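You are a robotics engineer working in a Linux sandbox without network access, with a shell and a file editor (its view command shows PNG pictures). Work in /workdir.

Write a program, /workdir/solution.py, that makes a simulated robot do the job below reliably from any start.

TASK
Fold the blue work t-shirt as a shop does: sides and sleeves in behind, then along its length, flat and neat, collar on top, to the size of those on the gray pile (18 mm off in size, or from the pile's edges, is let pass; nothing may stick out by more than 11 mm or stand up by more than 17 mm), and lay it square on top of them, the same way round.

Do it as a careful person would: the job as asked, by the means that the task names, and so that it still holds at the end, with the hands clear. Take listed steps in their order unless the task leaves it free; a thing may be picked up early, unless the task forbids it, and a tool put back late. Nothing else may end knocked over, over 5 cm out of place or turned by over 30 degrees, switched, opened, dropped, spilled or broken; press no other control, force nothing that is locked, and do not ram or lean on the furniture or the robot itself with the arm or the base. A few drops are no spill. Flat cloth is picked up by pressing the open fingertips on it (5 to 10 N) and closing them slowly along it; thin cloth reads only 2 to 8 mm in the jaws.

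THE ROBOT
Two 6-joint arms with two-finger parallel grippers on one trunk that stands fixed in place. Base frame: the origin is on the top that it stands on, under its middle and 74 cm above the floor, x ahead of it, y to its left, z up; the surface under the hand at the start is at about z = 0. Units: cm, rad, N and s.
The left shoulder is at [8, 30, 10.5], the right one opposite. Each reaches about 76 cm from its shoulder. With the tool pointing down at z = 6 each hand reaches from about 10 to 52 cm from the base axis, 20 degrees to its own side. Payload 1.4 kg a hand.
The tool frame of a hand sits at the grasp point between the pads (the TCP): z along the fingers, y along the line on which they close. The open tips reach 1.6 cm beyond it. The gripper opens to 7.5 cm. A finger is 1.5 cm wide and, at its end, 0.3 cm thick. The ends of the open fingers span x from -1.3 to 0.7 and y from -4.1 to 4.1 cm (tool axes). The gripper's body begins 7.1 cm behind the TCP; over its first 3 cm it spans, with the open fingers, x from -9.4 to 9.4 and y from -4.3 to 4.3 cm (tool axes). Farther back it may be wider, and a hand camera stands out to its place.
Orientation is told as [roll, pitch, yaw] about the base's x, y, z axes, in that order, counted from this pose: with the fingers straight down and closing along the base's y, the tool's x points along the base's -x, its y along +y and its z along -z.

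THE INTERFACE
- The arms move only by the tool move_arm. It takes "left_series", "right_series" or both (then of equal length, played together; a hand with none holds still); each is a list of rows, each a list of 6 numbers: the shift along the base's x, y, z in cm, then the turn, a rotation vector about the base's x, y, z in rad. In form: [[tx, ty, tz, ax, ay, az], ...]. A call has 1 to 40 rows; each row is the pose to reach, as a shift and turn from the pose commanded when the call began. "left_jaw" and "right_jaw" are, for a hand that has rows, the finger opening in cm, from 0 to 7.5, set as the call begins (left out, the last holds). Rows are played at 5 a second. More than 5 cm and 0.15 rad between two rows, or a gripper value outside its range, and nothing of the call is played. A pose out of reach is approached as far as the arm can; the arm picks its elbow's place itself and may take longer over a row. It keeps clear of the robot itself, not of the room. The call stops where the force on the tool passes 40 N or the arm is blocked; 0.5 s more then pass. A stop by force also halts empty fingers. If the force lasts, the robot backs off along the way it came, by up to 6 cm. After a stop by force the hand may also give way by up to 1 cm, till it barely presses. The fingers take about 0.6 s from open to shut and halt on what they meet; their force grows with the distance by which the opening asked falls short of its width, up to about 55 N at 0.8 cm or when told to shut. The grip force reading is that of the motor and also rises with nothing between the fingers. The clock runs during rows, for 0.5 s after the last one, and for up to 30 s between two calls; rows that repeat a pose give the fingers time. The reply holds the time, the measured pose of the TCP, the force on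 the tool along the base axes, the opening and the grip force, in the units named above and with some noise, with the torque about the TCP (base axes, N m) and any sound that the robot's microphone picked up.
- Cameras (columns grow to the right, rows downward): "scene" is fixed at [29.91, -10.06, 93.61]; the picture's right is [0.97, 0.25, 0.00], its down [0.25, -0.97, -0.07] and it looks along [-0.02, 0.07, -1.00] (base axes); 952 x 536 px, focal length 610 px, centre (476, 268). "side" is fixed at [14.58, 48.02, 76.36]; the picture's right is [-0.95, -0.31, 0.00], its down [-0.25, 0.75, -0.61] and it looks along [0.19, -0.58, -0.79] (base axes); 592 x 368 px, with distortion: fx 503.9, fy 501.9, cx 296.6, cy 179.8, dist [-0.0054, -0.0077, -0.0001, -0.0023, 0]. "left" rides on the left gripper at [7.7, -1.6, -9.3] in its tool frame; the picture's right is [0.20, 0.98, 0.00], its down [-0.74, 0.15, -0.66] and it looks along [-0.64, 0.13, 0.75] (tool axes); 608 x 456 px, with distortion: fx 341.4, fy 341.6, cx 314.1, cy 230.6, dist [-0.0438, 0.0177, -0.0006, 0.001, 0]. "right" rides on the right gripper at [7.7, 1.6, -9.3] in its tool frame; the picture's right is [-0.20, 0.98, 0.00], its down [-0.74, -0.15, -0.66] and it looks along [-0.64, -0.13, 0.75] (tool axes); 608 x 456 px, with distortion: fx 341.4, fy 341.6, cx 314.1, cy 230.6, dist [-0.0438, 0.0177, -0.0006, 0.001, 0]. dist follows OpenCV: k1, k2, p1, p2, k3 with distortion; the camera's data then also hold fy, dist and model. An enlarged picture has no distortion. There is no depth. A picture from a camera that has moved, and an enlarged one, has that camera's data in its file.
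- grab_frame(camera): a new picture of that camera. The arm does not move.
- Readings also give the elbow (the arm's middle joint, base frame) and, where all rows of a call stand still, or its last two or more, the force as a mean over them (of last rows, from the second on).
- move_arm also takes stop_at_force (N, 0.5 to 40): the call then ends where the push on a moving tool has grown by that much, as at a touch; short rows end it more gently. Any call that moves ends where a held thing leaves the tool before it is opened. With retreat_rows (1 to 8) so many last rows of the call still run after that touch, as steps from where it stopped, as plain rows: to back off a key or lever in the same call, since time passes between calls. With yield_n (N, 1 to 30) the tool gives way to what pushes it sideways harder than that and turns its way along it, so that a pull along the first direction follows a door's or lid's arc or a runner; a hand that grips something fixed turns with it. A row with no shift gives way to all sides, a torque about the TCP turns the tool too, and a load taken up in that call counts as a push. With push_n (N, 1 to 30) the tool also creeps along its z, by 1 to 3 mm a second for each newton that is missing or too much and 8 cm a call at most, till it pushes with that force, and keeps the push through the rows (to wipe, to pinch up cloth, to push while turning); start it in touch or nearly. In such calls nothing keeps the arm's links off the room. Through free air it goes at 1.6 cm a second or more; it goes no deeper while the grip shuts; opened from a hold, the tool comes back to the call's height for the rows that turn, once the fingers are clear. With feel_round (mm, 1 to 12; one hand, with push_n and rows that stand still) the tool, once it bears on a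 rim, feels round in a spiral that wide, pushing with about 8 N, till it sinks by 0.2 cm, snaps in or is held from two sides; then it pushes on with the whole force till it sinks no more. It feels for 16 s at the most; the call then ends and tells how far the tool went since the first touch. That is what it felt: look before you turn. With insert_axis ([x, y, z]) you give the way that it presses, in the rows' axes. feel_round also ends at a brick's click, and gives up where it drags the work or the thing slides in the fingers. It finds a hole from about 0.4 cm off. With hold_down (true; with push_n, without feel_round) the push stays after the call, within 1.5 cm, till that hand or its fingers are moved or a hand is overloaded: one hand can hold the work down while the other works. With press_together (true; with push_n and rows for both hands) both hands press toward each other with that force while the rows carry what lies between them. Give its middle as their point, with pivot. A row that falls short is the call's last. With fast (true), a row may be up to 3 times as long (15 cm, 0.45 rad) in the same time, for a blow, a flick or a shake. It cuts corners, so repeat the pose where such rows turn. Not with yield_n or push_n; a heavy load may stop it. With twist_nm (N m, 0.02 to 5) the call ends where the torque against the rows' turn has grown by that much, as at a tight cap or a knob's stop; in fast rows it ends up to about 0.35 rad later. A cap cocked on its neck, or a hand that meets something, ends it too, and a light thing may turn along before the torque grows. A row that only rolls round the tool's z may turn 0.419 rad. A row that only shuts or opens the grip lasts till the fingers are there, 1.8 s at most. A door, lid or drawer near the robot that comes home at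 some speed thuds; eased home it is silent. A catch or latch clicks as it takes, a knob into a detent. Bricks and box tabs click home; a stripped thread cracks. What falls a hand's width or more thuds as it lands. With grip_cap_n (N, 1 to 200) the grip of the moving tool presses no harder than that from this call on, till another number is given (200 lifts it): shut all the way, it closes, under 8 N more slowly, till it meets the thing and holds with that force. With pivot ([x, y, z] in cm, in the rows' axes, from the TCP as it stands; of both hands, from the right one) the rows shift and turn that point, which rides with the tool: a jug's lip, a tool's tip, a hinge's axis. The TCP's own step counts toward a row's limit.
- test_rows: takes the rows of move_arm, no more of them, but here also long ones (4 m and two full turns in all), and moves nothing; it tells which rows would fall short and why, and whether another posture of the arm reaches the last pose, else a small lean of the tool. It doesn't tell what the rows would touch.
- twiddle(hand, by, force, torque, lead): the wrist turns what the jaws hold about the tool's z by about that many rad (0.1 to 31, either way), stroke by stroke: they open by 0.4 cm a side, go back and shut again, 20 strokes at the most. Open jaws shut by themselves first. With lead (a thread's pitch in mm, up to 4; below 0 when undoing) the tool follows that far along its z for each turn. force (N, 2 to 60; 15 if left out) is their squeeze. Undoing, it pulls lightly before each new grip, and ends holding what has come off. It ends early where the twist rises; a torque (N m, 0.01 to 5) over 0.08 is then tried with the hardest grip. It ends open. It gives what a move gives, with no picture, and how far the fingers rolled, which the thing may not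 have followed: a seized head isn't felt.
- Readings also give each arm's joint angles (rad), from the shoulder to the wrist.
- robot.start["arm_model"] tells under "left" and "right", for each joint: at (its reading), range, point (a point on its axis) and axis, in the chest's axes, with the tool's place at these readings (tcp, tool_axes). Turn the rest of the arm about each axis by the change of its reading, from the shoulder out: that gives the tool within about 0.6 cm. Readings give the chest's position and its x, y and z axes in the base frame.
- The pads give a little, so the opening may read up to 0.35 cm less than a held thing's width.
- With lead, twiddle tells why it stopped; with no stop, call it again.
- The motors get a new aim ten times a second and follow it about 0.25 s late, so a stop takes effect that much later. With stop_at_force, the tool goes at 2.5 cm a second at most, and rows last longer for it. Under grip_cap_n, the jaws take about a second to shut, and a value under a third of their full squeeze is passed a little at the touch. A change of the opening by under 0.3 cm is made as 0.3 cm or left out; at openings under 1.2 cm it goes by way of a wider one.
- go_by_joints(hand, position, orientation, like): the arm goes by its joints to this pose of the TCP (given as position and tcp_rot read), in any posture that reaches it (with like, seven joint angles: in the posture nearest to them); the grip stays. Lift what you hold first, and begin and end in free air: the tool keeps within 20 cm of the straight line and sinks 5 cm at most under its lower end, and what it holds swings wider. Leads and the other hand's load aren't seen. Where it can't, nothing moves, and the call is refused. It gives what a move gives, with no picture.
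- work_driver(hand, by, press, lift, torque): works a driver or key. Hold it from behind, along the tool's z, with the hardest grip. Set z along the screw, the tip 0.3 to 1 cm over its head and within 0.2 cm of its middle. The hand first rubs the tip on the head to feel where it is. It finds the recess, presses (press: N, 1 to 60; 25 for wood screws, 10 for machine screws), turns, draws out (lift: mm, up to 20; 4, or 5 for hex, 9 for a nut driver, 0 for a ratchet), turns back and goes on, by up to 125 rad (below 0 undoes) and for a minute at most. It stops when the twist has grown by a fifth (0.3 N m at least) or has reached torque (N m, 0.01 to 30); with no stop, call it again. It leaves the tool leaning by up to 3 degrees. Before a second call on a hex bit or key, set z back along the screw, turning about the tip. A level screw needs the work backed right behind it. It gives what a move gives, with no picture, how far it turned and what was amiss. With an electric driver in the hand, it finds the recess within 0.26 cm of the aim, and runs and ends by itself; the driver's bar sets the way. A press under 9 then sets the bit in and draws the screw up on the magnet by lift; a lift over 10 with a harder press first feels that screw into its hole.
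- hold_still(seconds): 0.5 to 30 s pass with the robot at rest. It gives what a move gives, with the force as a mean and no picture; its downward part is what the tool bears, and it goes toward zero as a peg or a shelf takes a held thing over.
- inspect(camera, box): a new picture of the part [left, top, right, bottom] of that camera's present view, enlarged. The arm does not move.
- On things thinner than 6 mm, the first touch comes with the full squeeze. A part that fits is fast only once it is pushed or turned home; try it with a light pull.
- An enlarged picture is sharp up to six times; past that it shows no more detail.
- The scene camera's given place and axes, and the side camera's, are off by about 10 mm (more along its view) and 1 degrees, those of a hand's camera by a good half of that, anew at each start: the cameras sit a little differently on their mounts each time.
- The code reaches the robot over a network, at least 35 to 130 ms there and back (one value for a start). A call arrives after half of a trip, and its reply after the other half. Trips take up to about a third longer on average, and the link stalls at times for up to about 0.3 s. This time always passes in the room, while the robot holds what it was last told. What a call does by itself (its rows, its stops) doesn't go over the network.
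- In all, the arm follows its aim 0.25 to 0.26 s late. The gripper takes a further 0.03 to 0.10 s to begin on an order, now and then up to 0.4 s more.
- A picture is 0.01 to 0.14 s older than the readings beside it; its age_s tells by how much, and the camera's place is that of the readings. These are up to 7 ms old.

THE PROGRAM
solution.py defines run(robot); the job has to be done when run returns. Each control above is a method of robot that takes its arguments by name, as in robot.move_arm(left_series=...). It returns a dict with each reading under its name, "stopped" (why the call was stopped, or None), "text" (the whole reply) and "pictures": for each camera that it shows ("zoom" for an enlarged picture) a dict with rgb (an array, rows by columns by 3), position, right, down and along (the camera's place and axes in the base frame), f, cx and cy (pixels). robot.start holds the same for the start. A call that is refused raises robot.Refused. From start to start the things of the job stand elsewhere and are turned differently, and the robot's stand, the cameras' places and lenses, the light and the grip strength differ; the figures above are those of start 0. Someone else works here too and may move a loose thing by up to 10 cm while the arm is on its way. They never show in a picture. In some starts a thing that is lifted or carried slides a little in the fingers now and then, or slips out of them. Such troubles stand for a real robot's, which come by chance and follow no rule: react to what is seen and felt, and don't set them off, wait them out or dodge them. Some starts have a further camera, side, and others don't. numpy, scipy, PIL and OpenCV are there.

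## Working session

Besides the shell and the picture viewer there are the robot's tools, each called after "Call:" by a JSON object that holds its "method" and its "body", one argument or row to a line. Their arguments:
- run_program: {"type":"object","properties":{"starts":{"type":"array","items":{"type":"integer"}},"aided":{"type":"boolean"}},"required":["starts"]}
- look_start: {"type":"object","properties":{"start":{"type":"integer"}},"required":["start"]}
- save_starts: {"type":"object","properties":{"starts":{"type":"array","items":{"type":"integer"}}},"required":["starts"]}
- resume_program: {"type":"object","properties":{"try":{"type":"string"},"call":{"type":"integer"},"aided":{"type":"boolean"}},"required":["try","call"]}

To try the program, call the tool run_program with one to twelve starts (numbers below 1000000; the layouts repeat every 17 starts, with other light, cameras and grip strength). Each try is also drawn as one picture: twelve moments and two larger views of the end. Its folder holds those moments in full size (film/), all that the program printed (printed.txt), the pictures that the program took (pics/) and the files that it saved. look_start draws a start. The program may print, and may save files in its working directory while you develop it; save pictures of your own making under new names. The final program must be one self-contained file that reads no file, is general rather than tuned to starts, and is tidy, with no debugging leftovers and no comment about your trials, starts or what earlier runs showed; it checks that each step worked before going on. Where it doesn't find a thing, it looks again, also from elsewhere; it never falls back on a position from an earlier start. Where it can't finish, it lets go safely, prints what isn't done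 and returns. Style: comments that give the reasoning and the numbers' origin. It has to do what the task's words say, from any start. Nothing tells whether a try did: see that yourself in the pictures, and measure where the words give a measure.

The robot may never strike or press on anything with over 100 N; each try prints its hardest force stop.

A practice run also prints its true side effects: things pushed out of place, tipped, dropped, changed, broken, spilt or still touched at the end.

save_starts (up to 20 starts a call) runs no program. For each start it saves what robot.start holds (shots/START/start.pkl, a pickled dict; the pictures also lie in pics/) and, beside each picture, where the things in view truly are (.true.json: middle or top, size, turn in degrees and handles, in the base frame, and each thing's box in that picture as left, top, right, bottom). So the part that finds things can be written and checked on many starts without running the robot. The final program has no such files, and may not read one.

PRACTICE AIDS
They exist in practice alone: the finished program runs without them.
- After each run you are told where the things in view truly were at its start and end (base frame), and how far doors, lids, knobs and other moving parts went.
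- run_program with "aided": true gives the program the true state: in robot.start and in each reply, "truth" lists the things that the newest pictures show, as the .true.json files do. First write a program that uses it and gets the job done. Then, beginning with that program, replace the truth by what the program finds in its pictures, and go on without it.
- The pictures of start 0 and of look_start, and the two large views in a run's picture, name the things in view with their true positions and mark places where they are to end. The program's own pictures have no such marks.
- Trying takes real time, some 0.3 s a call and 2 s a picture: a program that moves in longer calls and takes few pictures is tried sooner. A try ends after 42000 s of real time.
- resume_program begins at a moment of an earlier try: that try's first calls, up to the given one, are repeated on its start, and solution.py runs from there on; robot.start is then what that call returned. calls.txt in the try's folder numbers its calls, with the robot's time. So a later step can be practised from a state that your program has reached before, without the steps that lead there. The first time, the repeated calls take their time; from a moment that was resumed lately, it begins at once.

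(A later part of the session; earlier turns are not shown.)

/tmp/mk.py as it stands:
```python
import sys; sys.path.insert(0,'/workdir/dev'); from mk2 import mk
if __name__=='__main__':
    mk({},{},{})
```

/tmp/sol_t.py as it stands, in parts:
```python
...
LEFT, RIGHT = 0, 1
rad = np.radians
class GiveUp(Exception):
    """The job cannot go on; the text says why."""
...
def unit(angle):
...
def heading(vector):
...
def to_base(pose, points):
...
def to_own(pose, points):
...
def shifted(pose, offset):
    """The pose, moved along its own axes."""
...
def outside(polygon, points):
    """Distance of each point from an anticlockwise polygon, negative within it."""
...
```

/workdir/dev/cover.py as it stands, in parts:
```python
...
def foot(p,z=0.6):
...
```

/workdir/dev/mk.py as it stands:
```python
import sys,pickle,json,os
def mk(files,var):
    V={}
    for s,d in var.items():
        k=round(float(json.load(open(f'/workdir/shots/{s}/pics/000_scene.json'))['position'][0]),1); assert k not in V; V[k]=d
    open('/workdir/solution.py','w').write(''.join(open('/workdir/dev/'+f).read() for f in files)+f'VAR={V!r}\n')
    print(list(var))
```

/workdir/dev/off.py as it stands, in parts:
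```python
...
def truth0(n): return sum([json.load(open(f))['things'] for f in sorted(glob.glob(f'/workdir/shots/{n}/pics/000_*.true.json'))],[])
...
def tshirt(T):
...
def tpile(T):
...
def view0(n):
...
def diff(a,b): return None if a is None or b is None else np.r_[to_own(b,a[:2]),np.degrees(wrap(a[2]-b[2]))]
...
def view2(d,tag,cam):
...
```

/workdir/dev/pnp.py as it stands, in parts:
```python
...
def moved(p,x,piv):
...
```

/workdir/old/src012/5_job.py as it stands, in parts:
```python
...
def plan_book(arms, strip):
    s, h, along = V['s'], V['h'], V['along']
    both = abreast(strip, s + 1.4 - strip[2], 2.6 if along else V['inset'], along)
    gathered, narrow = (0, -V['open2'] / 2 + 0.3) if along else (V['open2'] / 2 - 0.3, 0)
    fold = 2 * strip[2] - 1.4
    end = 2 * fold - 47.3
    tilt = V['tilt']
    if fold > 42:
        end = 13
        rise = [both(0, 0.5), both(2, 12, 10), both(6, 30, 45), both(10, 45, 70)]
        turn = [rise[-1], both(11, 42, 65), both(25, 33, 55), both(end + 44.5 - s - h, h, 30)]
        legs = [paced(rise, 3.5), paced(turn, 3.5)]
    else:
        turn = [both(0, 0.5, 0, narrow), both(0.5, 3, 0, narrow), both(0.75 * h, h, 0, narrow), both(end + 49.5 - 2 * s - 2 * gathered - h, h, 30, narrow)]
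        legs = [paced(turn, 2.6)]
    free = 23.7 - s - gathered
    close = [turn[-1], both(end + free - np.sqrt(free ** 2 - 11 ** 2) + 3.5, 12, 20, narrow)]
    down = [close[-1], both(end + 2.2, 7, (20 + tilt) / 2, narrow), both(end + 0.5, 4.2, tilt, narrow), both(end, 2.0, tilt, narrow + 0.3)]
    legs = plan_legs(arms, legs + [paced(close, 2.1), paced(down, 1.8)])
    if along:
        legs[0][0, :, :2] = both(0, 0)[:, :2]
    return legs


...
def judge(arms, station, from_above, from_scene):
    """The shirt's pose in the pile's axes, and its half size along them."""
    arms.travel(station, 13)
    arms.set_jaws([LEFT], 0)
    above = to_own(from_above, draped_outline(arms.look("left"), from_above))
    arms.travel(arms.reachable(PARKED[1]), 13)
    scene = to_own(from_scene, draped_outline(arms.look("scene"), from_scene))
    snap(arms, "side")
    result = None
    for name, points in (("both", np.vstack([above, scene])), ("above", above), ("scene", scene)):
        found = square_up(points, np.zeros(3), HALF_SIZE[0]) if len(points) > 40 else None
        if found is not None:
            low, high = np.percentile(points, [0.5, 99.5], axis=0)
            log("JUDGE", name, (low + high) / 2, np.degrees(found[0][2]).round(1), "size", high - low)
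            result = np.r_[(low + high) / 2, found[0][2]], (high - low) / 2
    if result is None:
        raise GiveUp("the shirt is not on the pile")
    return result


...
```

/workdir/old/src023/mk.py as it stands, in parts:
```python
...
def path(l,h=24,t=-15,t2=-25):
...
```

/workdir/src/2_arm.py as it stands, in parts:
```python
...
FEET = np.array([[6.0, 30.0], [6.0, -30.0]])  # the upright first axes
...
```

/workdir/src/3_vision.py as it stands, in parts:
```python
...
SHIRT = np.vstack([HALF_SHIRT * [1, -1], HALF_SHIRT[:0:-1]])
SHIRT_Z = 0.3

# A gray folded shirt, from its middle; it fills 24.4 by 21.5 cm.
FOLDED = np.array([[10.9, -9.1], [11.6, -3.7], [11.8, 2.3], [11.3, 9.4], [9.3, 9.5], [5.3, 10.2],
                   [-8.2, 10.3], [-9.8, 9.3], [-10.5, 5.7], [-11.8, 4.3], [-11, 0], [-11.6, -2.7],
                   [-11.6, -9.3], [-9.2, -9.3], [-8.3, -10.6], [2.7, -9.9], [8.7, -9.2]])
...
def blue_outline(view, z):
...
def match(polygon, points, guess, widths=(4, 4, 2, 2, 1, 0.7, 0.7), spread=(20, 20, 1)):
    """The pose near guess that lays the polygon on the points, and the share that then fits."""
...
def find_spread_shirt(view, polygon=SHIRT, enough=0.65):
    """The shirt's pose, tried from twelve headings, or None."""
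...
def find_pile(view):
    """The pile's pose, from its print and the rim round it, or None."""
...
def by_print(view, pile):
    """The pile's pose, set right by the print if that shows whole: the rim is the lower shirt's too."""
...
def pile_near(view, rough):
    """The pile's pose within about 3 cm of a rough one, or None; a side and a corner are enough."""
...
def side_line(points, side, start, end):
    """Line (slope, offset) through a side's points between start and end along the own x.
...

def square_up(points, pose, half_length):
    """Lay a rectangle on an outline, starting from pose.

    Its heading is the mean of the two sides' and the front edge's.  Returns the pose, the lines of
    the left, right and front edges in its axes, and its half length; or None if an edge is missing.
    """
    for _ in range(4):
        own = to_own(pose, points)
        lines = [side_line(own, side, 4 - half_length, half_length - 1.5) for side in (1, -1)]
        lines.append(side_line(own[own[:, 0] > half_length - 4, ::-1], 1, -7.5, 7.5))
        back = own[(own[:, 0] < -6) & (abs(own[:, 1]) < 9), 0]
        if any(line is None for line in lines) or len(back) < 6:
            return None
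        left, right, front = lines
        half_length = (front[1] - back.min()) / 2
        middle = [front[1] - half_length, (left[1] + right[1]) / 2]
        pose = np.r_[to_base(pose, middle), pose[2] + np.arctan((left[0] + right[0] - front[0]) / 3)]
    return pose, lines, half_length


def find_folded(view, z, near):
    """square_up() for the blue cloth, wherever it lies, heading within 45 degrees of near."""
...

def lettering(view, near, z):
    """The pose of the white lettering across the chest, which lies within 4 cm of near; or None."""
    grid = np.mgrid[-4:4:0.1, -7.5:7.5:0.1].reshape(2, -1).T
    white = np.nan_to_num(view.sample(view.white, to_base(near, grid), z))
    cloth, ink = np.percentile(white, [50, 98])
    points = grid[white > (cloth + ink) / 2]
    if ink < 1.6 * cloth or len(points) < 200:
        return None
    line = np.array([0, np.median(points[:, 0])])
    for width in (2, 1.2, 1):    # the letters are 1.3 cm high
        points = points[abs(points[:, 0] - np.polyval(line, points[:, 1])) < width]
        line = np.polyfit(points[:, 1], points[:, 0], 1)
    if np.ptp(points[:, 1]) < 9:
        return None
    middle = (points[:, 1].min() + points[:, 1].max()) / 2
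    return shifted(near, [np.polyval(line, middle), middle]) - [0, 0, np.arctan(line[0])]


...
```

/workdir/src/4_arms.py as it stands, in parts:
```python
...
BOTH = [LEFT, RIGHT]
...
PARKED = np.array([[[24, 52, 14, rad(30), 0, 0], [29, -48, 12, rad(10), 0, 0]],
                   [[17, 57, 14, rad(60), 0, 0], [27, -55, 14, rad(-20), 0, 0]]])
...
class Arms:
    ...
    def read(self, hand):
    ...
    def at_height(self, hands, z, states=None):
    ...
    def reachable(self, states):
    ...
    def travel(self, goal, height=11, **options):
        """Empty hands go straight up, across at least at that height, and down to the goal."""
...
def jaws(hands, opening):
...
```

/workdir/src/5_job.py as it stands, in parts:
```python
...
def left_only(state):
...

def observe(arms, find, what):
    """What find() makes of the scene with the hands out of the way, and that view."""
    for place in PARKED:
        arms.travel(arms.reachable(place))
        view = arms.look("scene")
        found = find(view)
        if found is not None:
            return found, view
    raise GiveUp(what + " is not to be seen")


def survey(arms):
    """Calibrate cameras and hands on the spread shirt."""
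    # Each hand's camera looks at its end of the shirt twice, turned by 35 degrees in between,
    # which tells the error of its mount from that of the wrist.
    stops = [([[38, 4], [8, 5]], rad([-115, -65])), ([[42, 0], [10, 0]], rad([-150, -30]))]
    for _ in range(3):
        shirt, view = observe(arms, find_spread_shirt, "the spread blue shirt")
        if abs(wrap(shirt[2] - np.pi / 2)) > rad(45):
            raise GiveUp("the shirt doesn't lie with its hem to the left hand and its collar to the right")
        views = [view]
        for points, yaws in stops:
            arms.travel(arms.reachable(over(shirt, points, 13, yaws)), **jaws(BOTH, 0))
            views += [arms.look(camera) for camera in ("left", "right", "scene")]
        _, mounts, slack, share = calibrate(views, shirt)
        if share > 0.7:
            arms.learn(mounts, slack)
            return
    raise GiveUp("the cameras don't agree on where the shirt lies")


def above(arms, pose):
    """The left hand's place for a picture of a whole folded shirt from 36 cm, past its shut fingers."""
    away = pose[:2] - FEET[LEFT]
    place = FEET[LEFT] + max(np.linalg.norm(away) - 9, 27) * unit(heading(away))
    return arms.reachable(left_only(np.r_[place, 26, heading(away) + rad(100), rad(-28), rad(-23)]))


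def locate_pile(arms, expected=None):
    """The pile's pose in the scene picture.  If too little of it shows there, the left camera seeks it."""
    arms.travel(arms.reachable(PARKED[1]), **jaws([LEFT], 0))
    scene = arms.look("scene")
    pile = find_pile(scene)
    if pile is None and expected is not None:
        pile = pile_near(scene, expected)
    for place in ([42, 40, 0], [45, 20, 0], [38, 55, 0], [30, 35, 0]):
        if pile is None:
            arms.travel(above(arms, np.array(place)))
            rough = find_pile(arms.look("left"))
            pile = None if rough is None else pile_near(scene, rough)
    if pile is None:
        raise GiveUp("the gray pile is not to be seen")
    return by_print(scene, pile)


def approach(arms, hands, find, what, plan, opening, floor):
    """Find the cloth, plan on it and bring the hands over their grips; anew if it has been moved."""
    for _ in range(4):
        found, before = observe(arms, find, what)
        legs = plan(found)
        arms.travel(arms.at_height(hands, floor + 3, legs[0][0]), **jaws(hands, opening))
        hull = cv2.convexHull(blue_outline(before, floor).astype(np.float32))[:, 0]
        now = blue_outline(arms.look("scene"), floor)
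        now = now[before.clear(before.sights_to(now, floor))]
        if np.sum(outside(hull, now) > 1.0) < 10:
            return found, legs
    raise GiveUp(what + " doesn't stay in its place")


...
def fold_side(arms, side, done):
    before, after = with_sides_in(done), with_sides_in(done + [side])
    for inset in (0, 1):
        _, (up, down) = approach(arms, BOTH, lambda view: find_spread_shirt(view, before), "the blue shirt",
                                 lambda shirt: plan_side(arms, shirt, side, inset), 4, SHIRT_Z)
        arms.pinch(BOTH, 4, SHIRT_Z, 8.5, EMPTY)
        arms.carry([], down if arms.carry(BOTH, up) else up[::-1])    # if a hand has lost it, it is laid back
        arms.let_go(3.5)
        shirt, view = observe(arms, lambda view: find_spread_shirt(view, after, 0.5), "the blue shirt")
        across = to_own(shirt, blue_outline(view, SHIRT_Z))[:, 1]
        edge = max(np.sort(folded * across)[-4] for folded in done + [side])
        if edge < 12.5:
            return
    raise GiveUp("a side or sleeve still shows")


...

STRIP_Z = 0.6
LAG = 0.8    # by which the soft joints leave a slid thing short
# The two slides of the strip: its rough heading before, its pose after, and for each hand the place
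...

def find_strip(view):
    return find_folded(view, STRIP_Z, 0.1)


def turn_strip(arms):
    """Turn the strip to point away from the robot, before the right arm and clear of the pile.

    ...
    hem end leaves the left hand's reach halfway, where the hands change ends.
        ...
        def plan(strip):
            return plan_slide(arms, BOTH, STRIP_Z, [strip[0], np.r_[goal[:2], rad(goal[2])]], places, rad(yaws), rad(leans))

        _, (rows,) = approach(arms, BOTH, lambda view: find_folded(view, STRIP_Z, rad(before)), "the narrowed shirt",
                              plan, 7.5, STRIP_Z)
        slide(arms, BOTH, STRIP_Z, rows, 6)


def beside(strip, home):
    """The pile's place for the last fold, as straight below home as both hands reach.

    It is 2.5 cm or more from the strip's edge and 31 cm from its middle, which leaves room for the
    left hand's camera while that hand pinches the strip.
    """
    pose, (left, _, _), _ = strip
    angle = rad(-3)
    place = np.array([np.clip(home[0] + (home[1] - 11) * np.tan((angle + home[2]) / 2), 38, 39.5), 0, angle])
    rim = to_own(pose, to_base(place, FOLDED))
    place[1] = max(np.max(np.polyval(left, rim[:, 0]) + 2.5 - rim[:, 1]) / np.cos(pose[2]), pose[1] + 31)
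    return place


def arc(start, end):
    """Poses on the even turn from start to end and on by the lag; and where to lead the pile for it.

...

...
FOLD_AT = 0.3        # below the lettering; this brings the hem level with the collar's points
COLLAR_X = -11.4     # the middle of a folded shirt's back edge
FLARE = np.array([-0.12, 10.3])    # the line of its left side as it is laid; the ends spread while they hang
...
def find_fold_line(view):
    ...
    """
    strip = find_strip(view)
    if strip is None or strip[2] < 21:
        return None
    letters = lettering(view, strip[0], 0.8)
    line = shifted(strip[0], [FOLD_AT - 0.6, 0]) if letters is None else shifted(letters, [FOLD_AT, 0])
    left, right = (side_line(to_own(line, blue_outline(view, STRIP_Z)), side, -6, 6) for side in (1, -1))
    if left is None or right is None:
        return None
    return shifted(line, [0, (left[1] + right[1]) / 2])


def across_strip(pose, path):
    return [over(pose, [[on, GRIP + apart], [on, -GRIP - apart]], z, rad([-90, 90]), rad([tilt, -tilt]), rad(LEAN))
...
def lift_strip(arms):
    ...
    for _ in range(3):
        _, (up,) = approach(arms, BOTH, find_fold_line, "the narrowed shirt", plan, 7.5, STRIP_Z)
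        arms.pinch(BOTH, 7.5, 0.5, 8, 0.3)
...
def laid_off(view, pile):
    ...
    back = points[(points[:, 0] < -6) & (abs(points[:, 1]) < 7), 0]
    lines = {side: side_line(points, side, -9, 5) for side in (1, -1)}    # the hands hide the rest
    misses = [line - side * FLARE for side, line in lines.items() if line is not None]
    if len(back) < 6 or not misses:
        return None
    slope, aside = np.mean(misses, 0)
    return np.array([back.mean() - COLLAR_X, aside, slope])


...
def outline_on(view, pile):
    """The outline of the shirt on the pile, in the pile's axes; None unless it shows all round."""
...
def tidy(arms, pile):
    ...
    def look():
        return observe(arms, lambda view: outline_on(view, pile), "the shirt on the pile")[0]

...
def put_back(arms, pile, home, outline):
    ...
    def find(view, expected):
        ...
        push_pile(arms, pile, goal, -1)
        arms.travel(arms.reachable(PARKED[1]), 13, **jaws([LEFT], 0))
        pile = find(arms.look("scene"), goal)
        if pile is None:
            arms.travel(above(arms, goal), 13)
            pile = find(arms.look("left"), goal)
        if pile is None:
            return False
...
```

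View /tmp/m.png

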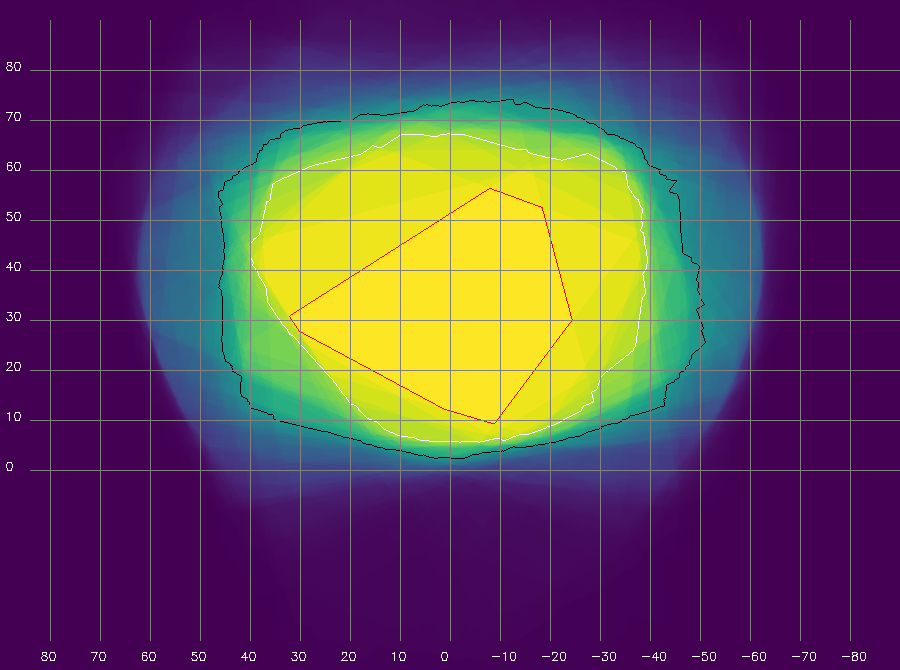

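```bash
cd /workdir; cat > dev/cover2.py <<'E'
exec(open('/workdir/dev/off.py').read())
sys.path.insert(0,'/workdir/dev'); from cover import C,foot
def miss(p,P,z):
    f=foot(p,z); 
    if cv2.contourArea(f.astype(np.float32),True)<0: f=f[::-1]
    return outside(f,P)
def rect(pose,a,b): return to_base(np.array(pose,float),[[-a,b],[a,b],[a,-b],[-a,-b]])
for n,p in sorted(C.items()):
    T=truth0(n%17); sh=tshirt(T); pl=tpile(T)
    R={'strip0':(rect(shifted(sh,[23.3,0]),25,10.5),.6),'mid':(rect([37,-12,rad(30)],25,10.5),.6),'end':(rect([39,-17.5,rad(4)],25,10.5),.6),'lay':(rect([39,13.5,rad(-3)],13,11.5),5)}
    out={k:miss(p,*v) for k,v in R.items()}; bad={k:v.round(0).tolist() for k,v in out.items() if v.max()>-1.0}
    share=np.mean(miss(p,np.vstack([np.linspace(a,b,int(np.linalg.norm(a-b))+1) for a,b in zip(to_base(sh,SHIRT),np.roll(to_base(sh,SHIRT),-1,0))]),.3)<0)
    if bad or share<.8: print(n,n%17,'shirt %.2f'%share,'home %.0f'%miss(p,pl[None,:2],4)[0],bad)
E
python3 dev/cover2.py
```

```text
14 14 shirt 0.92 home -3 {'mid': [-3.0, -19.0, -22.0, 1.0], 'end': [-9.0, -21.0, -25.0, 3.0]}
32 15 shirt 1.00 home -16 {'end': [-16.0, -9.0, -0.0, -22.0]}
46 12 shirt 0.97 home -3 {'mid': [-4.0, -24.0, -31.0, 6.0], 'end': [-11.0, -32.0, -19.0, 6.0]}
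48 14 shirt 1.00 home -19 {'end': [-16.0, -8.0, -1.0, -23.0]}
52 1 shirt 0.99 home -18 {'mid': [-15.0, -10.0, -0.0, -25.0], 'end': [-18.0, -1.0, 0.0, -19.0]}
53 2 shirt 1.00 home -8 {'end': [-9.0, -17.0, -25.0, -1.0]}
61 10 shirt 0.93 home -16 {'mid': [-16.0, -14.0, -1.0, -28.0], 'end': [-18.0, -2.0, 3.0, -23.0]}
62 11 shirt 0.92 home -12 {'end': [-8.0, -20.0, -29.0, 1.0]}
67 16 shirt 0.82 home -1 {'mid': [-21.0, -0.0, 5.0, -26.0], 'end': [-25.0, 6.0, 2.0, -22.0], 'lay': [-21.0, 4.0, -3.0, -28.0]}
103 1 shirt 0.90 home -14 {'mid': [1.0, -25.0, -25.0, 2.0], 'end': [-5.0, -24.0, -29.0, 4.0]}
105 3 shirt 0.60 home -15 {'strip0': [19.0, -19.0, -33.0, 5.0], 'mid': [-9.0, -25.0, -36.0, 2.0], 'end': [-16.0, -33.0, -25.0, 2.0]}
116 14 shirt 0.83 home -14 {'strip0': [-13.0, -25.0, -28.0, 3.0], 'mid': [-29.0, -9.0, 7.0, -25.0], 'end': [-30.0, 6.0, 14.0, -29.0]}
133 14 shirt 1.00 home -19 {'end': [-19.0, -3.0, 4.0, -24.0]}
136 0 shirt 0.75 home -19 {'strip0': [7.0, -23.0, -40.0, -9.0], 'mid': [5.0, -39.0, -27.0, 13.0], 'end': [-3.0, -30.0, -13.0, 13.0]}
142 6 shirt 1.00 home -20 {'strip0': [-1.0, -49.0, -48.0, -2.0]}
145 9 shirt 0.76 home 11 {'mid': [-36.0, 7.0, 6.0, -35.0], 'end': [-37.0, 7.0, -3.0, -32.0], 'lay': [-7.0, 14.0, 0.0, -21.0]}
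151 15 shirt 0.65 home -13 {'strip0': [11.0, -39.0, -36.0, 14.0], 'mid': [-14.0, -27.0, -7.0, 6.0], 'end': [-19.0, -10.0, 11.0, 1.0]}
160 7 shirt 0.90 home -20 {'end': [-20.0, -5.0, 5.0, -22.0]}
164 11 shirt 0.87 home -3 {'strip0': [2.0, -38.0, -29.0, -10.0], 'mid': [-11.0, -30.0, -30.0, 3.0], 'end': [-19.0, -33.0, -18.0, 1.0]}
168 15 shirt 1.00 home -17 {'end': [-18.0, -10.0, 1.0, -22.0]}
169 16 shirt 0.88 home -9 {'mid': [-24.0, -17.0, 1.0, -26.0], 'end': [-24.0, -1.0, 10.0, -32.0]}
179 9 shirt 0.96 home -22 {'end': [-8.0, -21.0, -28.0, -1.0]}
```

```bash
cd /workdir; sed -n 40,60p dev/off.py; cat dev/ev.py | head -40; cat dev/shape.py; ls runs/039_start52 | tr '\n' ' '
```

```text
def view2(d,tag,cam):
    f=f'{d}/{tag}_{cam}' if d.startswith('/') else f'/workdir/runs/{d}/{tag}_{cam}'
    if not os.path.exists(f+'.json'): return None
    p=json.load(open(f+'.json')); p['rgb']=cv2.imread(f+'.jpg')[...,::-1]; v=mkview(p,p['read'],'scene' if cam=='side' else cam); v.name=f.split('/')[-2][4:]+' '+tag
    return v if cam=='side' else v.correct(np.array(p['mounts']),np.array(p['slack']))
# ev.py RUN [tag] : blue against the true pile
import re,sys,glob,json,numpy as np
np.set_printoptions(suppress=True,precision=1,linewidth=220,sign=' ',floatmode='fixed')
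def frame(a): return np.array([[np.cos(a),np.sin(a)],[-np.sin(a),np.cos(a)]])
def states(run):
    up=lo=None;out={};last=None
    for l in open(run+'/log.txt'):
        m=re.match(r'  TRUTH (\w+) \d+ (.*)',l)
        if m: last=m[1]; out[last]=[json.loads(m[2]),up,lo]
        m=re.match(r'  PILE (\w+) (\[.*\]) (.*)',l)
        if m:
            c=json.loads(m[2]); p=np.r_[c[:2],np.radians(float(m[3]))]
            if c[2]>2: up=p
            else: lo=p
            if m[1]==last: out[last][1:]=up,lo
    return out
if __name__=='__main__':
  for run in sorted(glob.glob(f'/workdir/runs/{sys.argv[1]}_start*'),key=lambda r:int(r.split('start')[1])):
    S=states(run)
    for tag in S:
        if not re.match(sys.argv[2] if len(sys.argv)>2 else 'z01',tag): continue
        t,up,lo=S[tag]; F=frame(up[2]); C=(np.array(t['corners'])[:,:2]-up[:2])@F.T; O=(np.array(t['own_corners'])[:2,:2]-up[:2])@F.T; n=(np.array(t['neck'][:2])-up[:2])@F.T
        C=C[np.lexsort((-np.sign(C[:,1]),np.sign(C[:,0])))]; M=np.sign(C); L=C-C.mean(0); a=np.degrees(np.arctan2((M[:,0]*L[:,1]-M[:,1]*L[:,0]).sum(),(M*L).sum()))
        h=[s for s in S.values() if s[1] is not None and s[2] is not None][0]
        print('%3s'%run.split('start')[1],tag,'sh',C[0],C[1],'fold',C[2],C[3],'neck',n,'hem',O[:,0],'c',(np.array(t['centre'][:2])-up[:2])@F.T,'a %4.1f'%a,'top',t['top_z'],'| home %.1f %.1f %3.0f'%(np.linalg.norm(up[:2]-h[1][:2]),np.linalg.norm(lo[:2]-h[2][:2]),np.degrees(up[2]-h[1][2])),'lo',(lo[:2]-up[:2])@F.T,'%.0f'%np.degrees(lo[2]-up[2]))
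# shape.py RUN tag,tag : half widths along the length, trimmed-box stick-out, top, per stage (true pile frame)
exec(open('/workdir/dev/off.py').read())
sys.path.insert(0,'/workdir/dev'); from ev import states
np.set_printoptions(precision=1,sign=' ',floatmode='fixed')
def raster(P,s=20):
    m=np.zeros((36*s,36*s),np.uint8); cv2.fillPoly(m,[np.round((P[:,::-1]+18)*s).astype(np.int32)],1); return np.argwhere(m)/s-18
def measures(P):
    Q=raster(P); w=[np.ptp(Q[abs(Q[:,0]-x)<.5,1]) for x in (8,3,-3,-8)]
    q=np.percentile(Q,[2,98],axis=0); so=np.r_[q[0]-Q.min(0),Q.max(0)-q[1]]
    return np.r_[w,np.ptp(Q,axis=0),so]
if __name__=='__main__':
    print('w8 w3 w-3 w-8 | L W | stick back right front left | top'); print('gray',measures(FOLDED))
    runs=sorted(glob.glob(f'/workdir/runs/{sys.argv[1]}_start*'),key=lambda r:int(r.split('start')[1])); show=sys.argv[3].split(',') if len(sys.argv)>3 else []
    for tag in sys.argv[2].split(','):
        R=[];C=[]
        for run in runs:
            S=states(run); v=view2(run,tag,'scene')
            if tag not in S or v is None: continue
            t,up,lo=S[tag]; P=as_polygon(to_own(up,folded_outline(v,up))); R.append(np.r_[measures(P),t['top_z']]); c=re.search(r"'code': '(\w*)'",open(run+'/log.txt').read()); C.append(c[1] if c else '')
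            if tag in show: print('%4s'%run.split('start')[1],R[-1],C[-1])
        R=np.array(R); print(tag,R.mean(0),'sd',R.std(0)[[0,3,5,10]])
        if len(set(C))>1 and tag in show:
            X=np.array([[int(k) for k in c] for c in C],float); B=np.linalg.lstsq(np.c_[X,np.ones(len(X))],R,rcond=None)[0]
            for i in range(X.shape[1]): print('  f%d'%i,B[i])
a01_scene.jpg a01_scene.json a02_scene.jpg a02_scene.json a03_scene.jpg a03_scene.json b01_scene.jpg b01_scene.json b02_scene.jpg b02_scene.json b03_scene.jpg b03_scene.json c01_scene.jpg c01_scene.json c02_scene.jpg c02_scene.json c03_scene.jpg c03_scene.json c04_scene.jpg c04_scene.json c05_scene.jpg c05_scene.json calls.txt e01_scene.jpg e01_scene.json e02_scene.jpg e02_scene.json e03_scene.jpg e03_scene.json e04_scene.jpg e04_scene.json e04_side.jpg e04_side.json f01_scene.jpg f01_scene.json f02_scene.jpg f02_scene.json film film.png g01_scene.jpg g01_scene.json g02_scene.jpg g02_scene.json g03_scene.jpg g03_scene.json h01_scene.jpg h01_scene.json log.txt pics printed.txt q01_scene.jpg q01_scene.json q02_scene.jpg q02_scene.json q03_scene.jpg q03_scene.json q04_scene.jpg q04_scene.json s01_scene.jpg s01_scene.json s02_left.jpg s02_left.json s02_right.jpg s02_right.json s02_scene.jpg s02_scene.json s03_left.jpg s03_left.json s03_right.jpg s03_right.json s03_scene.jpg s03_scene.json solution.py z01_scene.jpg z01_scene.json z01_side.jpg z01_side.json 
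```

```bash
cd /workdir; cat > dev/strip2.py <<'E'
exec(open('/workdir/dev/off.py').read())
STRIP=np.c_[SHIRT[:,0]-23.3,np.clip(SHIRT[:,1],-10.2,10.2)]
def new(points,near):
    middle = (points.min(0) + points.max(0)) / 2
    return max((match(STRIP, points[::2], np.r_[middle, near + a], (8, 8, 4, 4, 2, 2, 1.5, 1.5)) for a in rad([-30, 0, 30])), key=lambda t: t[1])
R={};rng=np.random.default_rng(0);W=[]
for r in sys.argv[1:]:
  for run in sorted(glob.glob(f'/workdir/runs/{r}_start*')):
    for tag,near in (('c01',90),('c03',30),('g01',6)):
        v=view2(run,tag,'scene')
        if v is None: continue
        o=find_folded(v,.6,rad(near)); P=blue_outline(v,.6); p,s=new(P,rad(near))
        if o is None: print(run[-12:],tag,'old none',p,s); continue
        R.setdefault(tag,[]).append(np.r_[diff(p,o[0]),s,o[2],o[1][0][1]])
        for k in range(2):
            a=rng.uniform(0,6.3); d=(P-p[:2])@unit(a); Q=P[d<np.percentile(d,65)]; p2,s2=new(Q,rad(near)); W.append(np.r_[diff(p2,p),s2])
for k,v in R.items(): v=np.array(v); print(k,v.mean(0),v.std(0),v.min(0),v.max(0),sep='\n  ')
W=np.array(W); print(np.percentile(abs(W),[50,90,99,100],axis=0),W[:,3].min())
E
timeout 560 python3 dev/strip2.py 037 038 039
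```

```text
/039_start67 c03 old none [ 38.62 -11.17   0.5 ] 1.0
c01
  [-0.13  0.03 -0.97  1.   24.24  9.59]
  [0.15 0.13 0.74 0.   0.13 0.23]
  [-0.58 -0.16 -3.37  1.   23.82  9.11]
  [ 0.21  0.46  0.35  1.   24.5   9.99]
c03
  [ 0.07 -0.   -0.78  1.   24.25  9.69]
  [0.15 0.06 0.64 0.   0.15 0.24]
  [-0.14 -0.17 -2.99  1.   23.95  9.26]
  [ 0.59  0.24  0.36  1.   24.57 10.17]
g01
  [ 0.03  0.06 -0.42  1.   24.27  9.81]
  [0.12 0.1  0.5  0.01 0.19 0.28]
  [-0.24 -0.17 -1.32  0.96 23.96  9.2 ]
  [ 0.3   0.32  1.04  1.   24.63 10.34]
[[0.5  0.34 0.82 1.  ]
 [0.81 0.77 1.83 1.  ]
 [1.12 1.29 3.19 1.  ]
 [1.45 1.51 4.62 1.  ]] 0.8725490196078431
```

```bash
cd /workdir; grep -h BESIDE runs/03[5-9]*/log.txt | sed 's/[][]/ /g' | awk '{print $3-$7}' | sort -n | uniq -c | sed -n '1p;$p'; python3 - <<'E'
p='src/3_vision.py'; s=open(p).read()
s=s.replace('''SHIRT_Z = 0.3
''','''SHIRT_Z = 0.3
# The strip that is left with both sides folded in, from its middle.
STRIP = np.clip(SHIRT - [23.3, 0], [-24.3, -9.8], [24.3, 9.8])
STRIP_Z = 0.6
''')
a=s.index('def square_up('); b=s.index('def lettering(')
s=s[:a]+'''def sides_off(points, expected, start, end):
    """Mean slope and offset of the sides that show, against the left one's expected line; or None."""
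    lines = {side: side_line(points, side, start, end) for side in (1, -1)}
    misses = [line - side * np.asarray(expected) for side, line in lines.items() if line is not None]
    return np.mean(misses, 0) if misses else None


def find_strip(view, near=0.1):
    """The strip's pose, heading within 45 degrees of near, or None.  An end may be out of sight.

    Its width varies by 2 cm, so the fit stays coarse.
    """
    points = blue_outline(view, STRIP_Z)[::2]
    if len(points) < 30:
        return None
    middle = (points.min(0) + points.max(0)) / 2
    tries = [match(STRIP, points, np.r_[middle, near + a], (8, 8, 4, 4, 2, 2, 1.5, 1.5)) for a in rad([-30, 0, 30])]
    pose, share = max(tries, key=lambda t: t[1])
    return pose if share > 0.75 else None


'''+s[b:]
open(p,'w').write(s)

p='src/5_job.py'; s=open(p).read()
a=s.index('def observe('); b=s.index('def survey(')
s=s[:a]+'''def look_from_above(arms, pose):
    """The left camera's view of a whole folded shirt at that pose, from 36 cm, past the shut fingers."""
    away = pose[:2] - FEET[LEFT]
    place = FEET[LEFT] + max(np.linalg.norm(away) - 9, 27) * unit(heading(away))
    state = np.r_[place, 26, heading(away) + rad(100), rad(-28), rad(-23)]
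    arms.travel(arms.reachable(left_only(state)), 13, **jaws([LEFT], 0))
    return arms.look("left")


def observe(arms, find, what, near=None):
    """What find() makes of the scene with the hands out of the way, and that view.

    The scene camera doesn't show all of the table; a thing near a known pose is then seen from above.
    """
    for place in PARKED:
        arms.travel(arms.reachable(place))
        view = arms.look("scene")
        found = find(view)
        if found is not None:
            return found, view
    if near is not None:
        view = look_from_above(arms, near)
        found = find(view)
    if found is None:
        raise GiveUp(what + " is not to be seen")
    return found, view


'''+s[b:]
a=s.index('def above('); b=s.index('def approach(')
s=s[:a]+'''def locate_pile(arms, expected=None):
    """The pile's pose in the scene picture.  If too little of it shows there, the left camera seeks it."""
    arms.travel(arms.reachable(PARKED[1]))
    scene = arms.look("scene")
    pile = find_pile(scene)
    if pile is None and expected is not None:
        pile = pile_near(scene, expected)
    if pile is not None:
        return by_print(scene, pile)
    for place in ([] if expected is None else [expected]) + [[42, 40], [45, 20], [38, 55], [30, 35]]:
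        rough = find_pile(look_from_above(arms, np.array(place)))
        if rough is not None:
            pile = pile_near(scene, rough)    # the fixed camera is the more exact one
            return rough if pile is None else pile
    raise GiveUp("the gray pile is not to be seen")


'''+s[b:]
s=s.replace('''STRIP_Z = 0.6
LAG''','''LAG''')
s=s.replace('''def find_strip(view):
    return find_folded(view, STRIP_Z, 0.1)


''','')
s=s.replace("[strip[0], np.r_[goal[:2], rad(goal[2])]]","[strip, np.r_[goal[:2], rad(goal[2])]]")
s=s.replace('''        _, (rows,) = approach(arms, BOTH, lambda view: find_folded(view, STRIP_Z, rad(before)), "the narrowed shirt",
                              plan, 7.5, STRIP_Z)''','''        (rows,) = approach(arms, lambda view: find_strip(view, rad(before)), "the narrowed shirt", plan, 7.5, STRIP_Z)''')
a=s.index('def beside('); b=s.index('def arc(')
s=s[:a]+'''def beside(strip, home):
    """The pile's place for the last fold, as straight below home as both hands reach.

    31 cm from the strip's middle, it leaves room for the left hand's camera while that hand pinches.
    """
    angle = rad(-3)
    ahead = np.clip(home[0] + (home[1] - 11) * np.tan((angle + home[2]) / 2), 38, 39.5)
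    return np.array([ahead, strip[1] + 31, angle])


'''+s[b:]
a=s.index('    strip = find_strip(view)\n'); b=s.index('def across_strip(')
s=s[:a]+'''    strip = find_strip(view)
    if strip is None:
        return None
    letters = lettering(view, strip, 0.8)
    line = shifted(strip, [FOLD_AT - 0.6, 0]) if letters is None else shifted(letters, [FOLD_AT, 0])
    off = sides_off(to_own(line, blue_outline(view, STRIP_Z)), [0, STRIP[:, 1].max()], -6, 6)
    return None if off is None else shifted(line, [0, off[1]])


'''+s[b:]
s=s.replace('''    lines = {side: side_line(points, side, -9, 5) for side in (1, -1)}    # the hands hide the rest
    misses = [line - side * FLARE for side, line in lines.items() if line is not None]
    if len(back) < 6 or not misses:
        return None
    slope, aside = np.mean(misses, 0)
    return np.array([back.mean() - COLLAR_X, aside, slope])
''','''    sides = sides_off(points, FLARE, -9, 5)    # the hands hide the rest
    return None if len(back) < 6 or sides is None else np.r_[back.mean() - COLLAR_X, sides[::-1]]
''')
s=s.replace('''outline_on(view, pile), "the shirt on the pile")[0]''','''outline_on(view, pile), "the shirt on the pile", pile)[0]''')
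s=s.replace('''        arms.travel(arms.reachable(PARKED[1]), 13, **jaws([LEFT], 0))
        pile = find(arms.look("scene"), goal)
        if pile is None:
            arms.travel(above(arms, goal), 13)
            pile = find(arms.look("left"), goal)
''','''        arms.travel(arms.reachable(PARKED[1]), 13)
        pile = find(arms.look("scene"), goal)
        if pile is None:
            pile = find(look_from_above(arms, goal), goal)
''')
s=s.replace('''def approach(arms, hands, find, what, plan, opening, floor):
    """Find the cloth, plan on it and bring the hands over their grips; anew if it has been moved."""''','''def approach(arms, find, what, plan, opening, floor):
    """Find the cloth, plan legs on it and bring the hands over their grips; anew if it has been moved."""''')
s=s.replace("arms.travel(arms.at_height(hands, floor + 3, legs[0][0]), **jaws(hands, opening))","arms.travel(arms.at_height(BOTH, floor + 3, legs[0][0]), **jaws(BOTH, opening))")
s=s.replace("            return found, legs\n","            return legs\n")
s=s.replace('''        _, (up, down) = approach(arms, BOTH, lambda view: find_spread_shirt(view, before), "the blue shirt",
                                 lambda shirt''','''        up, down = approach(arms, lambda view: find_spread_shirt(view, before), "the blue shirt",
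                            lambda shirt''')
s=s.replace("_, (up,) = approach(arms, BOTH, find_fold_line,","(up,) = approach(arms, find_fold_line,")
open(p,'w').write(s)
E
grep -n "above(\|find_folded\|square_up\|approach(" src/*.py; cat dev/fake3.py | head -70
```

```text
     59 31
     59 31
src/5_job.py:19:def look_from_above(arms, pose):
src/5_job.py:40:        view = look_from_above(arms, near)
src/5_job.py:77:        rough = find_pile(look_from_above(arms, np.array(place)))
src/5_job.py:84:def approach(arms, find, what, plan, opening, floor):
src/5_job.py:171:        up, down = approach(arms, lambda view: find_spread_shirt(view, before), "the blue shirt",
src/5_job.py:205:        (rows,) = approach(arms, lambda view: find_strip(view, rad(before)), "the narrowed shirt", plan, 7.5, STRIP_Z)
src/5_job.py:343:        (up,) = approach(arms, find_fold_line, "the narrowed shirt", plan, 7.5, STRIP_Z)
src/5_job.py:465:            pile = find(look_from_above(arms, goal), goal)
# dry run of solution.py: perfect arms, a made-up cloth, drawn pictures
import sys,pickle,json,os,copy,time,glob,numpy as np,cv2,importlib.util
from scipy.spatial.transform import Rotation as Rot
class Fake:
    class Refused(Exception): pass
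    def __init__(s,n,m):
        s.m=m; s.start=pickle.load(open(f'/workdir/shots/{n}/start.pkl','rb')); s.o={k:copy.deepcopy(v) for k,v in s.start.items() if k!='pictures'}; s.o['text']=''; s.o['stopped']=None; s.start['pictures'].pop('side',None)
        T=sum([json.load(open(f))['things'] for f in sorted(glob.glob(f'/workdir/shots/{n}/pics/000_*.true.json'))],[])
        c=np.array([t for t in T if 'blue' in t['name']][0]['own_corners'])[:,:2]; f=m.heading(c[0]-c[1])+np.pi/2; s.pose=np.r_[(c[0]+c[1])/2-48.15*m.unit(f),f]
        t=[t for t in T if 'gray' in t['name'] and t['centre'][2]>2][0]; s.pile=np.r_[t['centre'][:2],np.radians(t['yaw']-90)]; s.poly=m.SHIRT.copy(); s.stage=0
    def tip(s,h): R=Rot.from_euler('xyz',s.o[h+'_tcp_rot']).as_matrix()@s.m.DOWN; return np.array(s.o[h+'_position'])+1.7*R[:,2],R
    def move_arm(s,**a):
        o,m=s.o,s.m; was=o['left_gripper_width']; l0,R0=s.tip('left'); r0=s.tip('right')[0]
        for h in ('left','right'):
            r=np.vstack([np.zeros(6),a[h+'_series']]); n=len(r)-1; assert 0<n<=40; k=3 if a.get('fast') else 1
            assert np.linalg.norm(np.diff(r[:,:3],axis=0),axis=1).max()<5*k
            Q=Rot.from_rotvec(r[:,3:]); assert (Q[1:]*Q[:-1].inv()).magnitude().max()<.15*k
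            o[h+'_position']=list(np.array(o[h+'_position'])+r[-1,:3]); o[h+'_tcp_rot']=list((Q[-1]*Rot.from_euler('xyz',o[h+'_tcp_rot'])).as_euler('xyz'))
            if h+'_jaw' in a: o[h+'_gripper_width']=max(a[h+'_jaw'],.7 if s.tip(h)[0][2]<4.5 else 0)
        l,r=s.tip('left')[0][:2],s.tip('right')[0][:2]; now=o['left_gripper_width']
        st=m.STAGE[0]; low=s.tip('left')[0][2]<1
        onp=st=='q' and np.linalg.norm(l0[:2]-s.pile[:2])<9 and s.tip('left')[0][2]<4.6 and l0[2]<4.6 and n>2 and np.linalg.norm(l-l0[:2])>1
        if now>7 and low and l0[2]<1 and n>2 and st=='c':
            f=s.pose[2]+m.wrap(m.heading(l-r)-m.heading(l0[:2]-r0[:2])); s.pose=np.r_[l-m.to_own(s.pose,l0[:2])@m.axes(f),f]
        if onp:
            d=a['left_series'][-1][5]; s.pile=np.r_[l-m.to_own(s.pile,l0[:2])@m.axes(s.pile[2]+.93*d),s.pile[2]+.93*d]
        if st=='f' and now>7 and n>3 and l0[2]<6 and 4<s.tip('left')[0][2]<7:
            R=s.tip('left')[1]; f=m.heading(R[:2,1]); rel=np.r_[m.to_own(s.pile,s.pose[:2]),s.pose[2]-s.pile[2]]; own=m.to_own(s.pile,l0[:2]); s.pile=np.r_[l-(own+[.5,.8])@m.axes(f),f]; s.pose=np.r_[m.to_base(s.pile,rel[:2]),f+rel[2]]
        if st=='q' and now>7 and n>3 and l0[2]<2.5 and 5.5<s.tip('left')[0][2]<7:
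            R=s.tip('left')[1]; f=m.heading(-R[:2,1]); own=m.to_own(s.pile,l0[:2]); s.pile=np.r_[l-(own+[0,-.8])@m.axes(f),f]
        if was!=.7 and now==.7: s.own=m.to_own(s.pose,[l,r])
        if was==.7 and now>1 and s.stage<3:
            f=m.wrap(m.heading(l-r)-m.heading(s.own[0]-s.own[1])); s.pose=np.r_[l-(s.own[0]-[2.5*(st in 'gh'),0])@m.axes(f),f]
            if st=='a': s.poly[:,1]=np.maximum(s.poly[:,1],-11.2)
            if st=='b': s.poly[:,1]=np.minimum(s.poly[:,1],11.4); s.stage=1
            if st in 'gh': s.poly[:,0]=np.minimum(s.poly[:,0],22.5); s.stage=3
        o['t']+=n*.2+.6; return dict(o)
    def grab_frame(s,camera):
        if camera=='side': raise s.Refused()
        m=s.m; s.o['t']+=.13; p=dict(s.start['pictures'][camera]); H,W=p['rgb'].shape[:2]; p.pop('dist',None); p['fy']=p['f']
        if camera!='scene':
            t,R=s.tip(camera); y=1 if camera=='right' else -1; p['position']=t+R@[7.7,1.6*y,-11]
            p['right'],p['down'],p['along']=(R@Rot.from_matrix(np.array([[-.2*y,.98,0],[-.74,-.15*y,-.66],[-.64,-.13*y,.75]]).T).as_matrix()).T
        im=np.full((H,W,3),200,np.uint8); A=np.array([p['right'],p['down'],p['along']])
        def fill(P,z,c):
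            P=np.vstack([np.linspace(a,b,12) for a,b in zip(P,np.roll(P,-1,0))]); Y=(np.c_[P,np.full(len(P),z)]-p['position'])@A.T; q=Y[:,:2]/np.maximum(Y[:,2:],1)*p['f']+[p['cx'],p['cy']]; cv2.fillPoly(im,[np.round(q*4).astype(np.int32)],c,8,2)
        ring=3.8*m.unit(np.arange(0,6.3,.5)); low=np.r_[m.to_base(s.pile,m.LOWER_SHIRT[:2]),s.pile[2]+m.LOWER_SHIRT[2]]
        for q,z in ((low,.5),(low,1.5),(s.pile,2.7),(s.pile,3.6)): fill(m.to_base(q,m.FOLDED),z,(90,90,90))
        fill(m.to_base(s.pile,m.PILE_GEAR+ring),4.1,(230,200,40)); z=5.3 if np.linalg.norm(m.to_base(s.pose,[10,0])-s.pile[:2])<9 else .3+.3*s.stage
        fill(m.to_base(s.pose,s.poly),z,(40,70,130)); fill(m.to_base(s.pose,ring+[16.3,0]),z,(230,200,40))
        fill(m.to_base(s.pose,[[22,-5.8],[23.2,-5.8],[23.2,5.8],[22,5.8]]),z,(240,240,240)) if s.stage==1 else 0
        if camera!='scene': x=317 if camera=='left' else 311; cv2.fillPoly(im,[np.array([[x-4,190],[x+4,190],[x+92,456],[x-92,456]])],(15,15,15))
        p['rgb']=im; return dict(s.o,pictures={camera:p})
for n in sys.argv[1:]:
    os.makedirs(f'/tmp/f{n}',exist_ok=True); os.chdir(f'/tmp/f{n}'); os.system('rm -f *'); open('log.txt','w')
    sp=importlib.util.spec_from_file_location('sol','/workdir/solution.py'); m=importlib.util.module_from_spec(sp); sp.loader.exec_module(m)
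    t=time.process_time(); f=Fake(n,m); m.run(f); print(n,'t',round(f.o['t']),'cpu',round(time.process_time()-t,1),*['\n    '+l.strip()[:150] for l in open('log.txt') if '!!' in l or l.startswith('MOVED')]+[l.strip() for l in open('log.txt') if l.startswith(('JUDGE','BACK','BESIDE','AGAIN'))])
```

```bash
cd /workdir; cat > dev/shots.py <<'E'
exec(open('/workdir/dev/off.py').read())
R=[];Q=[]
for n in range(int(sys.argv[1]),int(sys.argv[2])):
    v=view0(n); T=truth0(n); s=find_spread_shirt(v); d=diff(s,tshirt(T)); t=tpile(T); t=tpile(truth0(n%17)) if t is None else t; p=find_pile(v); e=diff(p,t)
    if d is None or abs(d).max()>3.5 or (e is not None and abs(e[:2]).max()>3.5): print(n,d,e)
    if d is not None: R.append(d)
    if e is not None: Q.append(e)
print(len(R),np.std(R,0),len(Q),np.std(Q,0))
E
(timeout 550 python3 dev/shots.py 100 140 > /tmp/a.txt 2>&1 &) ; timeout 550 python3 dev/shots.py 140 180; sleep 5; cat /tmp/a.txt
```

```text
40 [1.28 0.95 0.62] 5 [0.51 1.03 0.6 ]
40 [1.14 1.15 0.57] 6 [1.05 1.4  1.08]
```

```bash
cd /workdir; python3 /tmp/mk.py; cd /tmp/dry; (timeout 550 python3 /workdir/dev/fake3.py 105 116 136 > /tmp/a.txt 2>&1 &) ; timeout 550 python3 /workdir/dev/fake3.py 145 151 169 2>&1 | cut -c1-600; sleep 8; cut -c1-600 /tmp/a.txt
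```

```text
[] []
Not done: folding the shirt and laying it square on the pile (the blue shirt is not to be seen).
145 t 59 cpu 3.4
Not done: folding the shirt and laying it square on the pile (the blue shirt is not to be seen).
151 t 61 cpu 3.4
Traceback (most recent call last):
  File "/workdir/dev/fake3.py", line 57, in <module>
    t=time.process_time(); f=Fake(n,m); m.run(f); print(n,'t',round(f.o['t']),'cpu',round(time.process_time()-t,1),*['\n    '+l.strip()[:150] for l in open('log.txt') if '!!' in l or l.startswith('MOVED')]+[l.strip() for l in open('log.txt') if l.startswith(('JUDGE','BACK','BESIDE','AGAIN'))])
                                        ~~~~~^^^
  File "/workdir/solution.py", line 1380, in run
    try: _run(spy)
         ~~~~^^^^^
  File "/workdir/solution.py", line 1279, in run
    fold_onto_pile(arms)
    ~~~~~~~~~~~~~~^^^^^^
  File "/workdir/solution.py", line 1338, in g
    return f(*a, **k)
  File "/workdir/solution.py", line 1256, in fold_onto_pile
    fetch_pile(arms, places)
    ~~~~~~~~~~^^^^^^^^^^^^^^
  File "/workdir/solution.py", line 1338, in g
    return f(*a, **k)
  File "/workdir/solution.py", line 1054, in fetch_pile
    target = beside(strip, places[0])
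  File "/workdir/solution.py", line 1347, in g
    if after: after(r, *a)
              ~~~~~^^^^^^^
  File "/workdir/solution.py", line 1353, in <lambda>
    hook('beside', after=lambda r, strip, home: log('BESIDE', dg(r), 'strip', dg(strip[0])))
                                                                              ~~^^^^^^^^^^
  File "/workdir/solution.py", line 1350, in dg
    def dg(p): return None if p is None else np.r_[p[:2], np.degrees(p[2])]
                                                   ~^^^^
IndexError: invalid index to scalar variable.
Traceback (most recent call last):
  File "/workdir/dev/fake3.py", line 57, in <module>
    t=time.process_time(); f=Fake(n,m); m.run(f); print(n,'t',round(f.o['t']),'cpu',round(time.process_time()-t,1),*['\n    '+l.strip()[:150] for l in open('log.txt') if '!!' in l or l.startswith('MOVED')]+[l.strip() for l in open('log.txt') if l.startswith(('JUDGE','BACK','BESIDE','AGAIN'))])
                                        ~~~~~^^^
  File "/workdir/solution.py", line 1380, in run
    try: _run(spy)
         ~~~~^^^^^
  File "/workdir/solution.py", line 1279, in run
    fold_onto_pile(arms)
    ~~~~~~~~~~~~~~^^^^^^
  File "/workdir/solution.py", line 1338, in g
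    return f(*a, **k)
  File "/workdir/solution.py", line 1256, in fold_onto_pile
    fetch_pile(arms, places)
    ~~~~~~~~~~^^^^^^^^^^^^^^
  File "/workdir/solution.py", line 1338, in g
    return f(*a, **k)
  File "/workdir/solution.py", line 1054, in fetch_pile
    target = beside(strip, places[0])
  File "/workdir/solution.py", line 1347, in g
    if after: after(r, *a)
              ~~~~~^^^^^^^
  File "/workdir/solution.py", line 1353, in <lambda>
    hook('beside', after=lambda r, strip, home: log('BESIDE', dg(r), 'strip', dg(strip[0])))
                                                                              ~~^^^^^^^^^^
  File "/workdir/solution.py", line 1350, in dg
    def dg(p): return None if p is None else np.r_[p[:2], np.degrees(p[2])]
                                                   ~^^^^
IndexError: invalid index to scalar variable.
```

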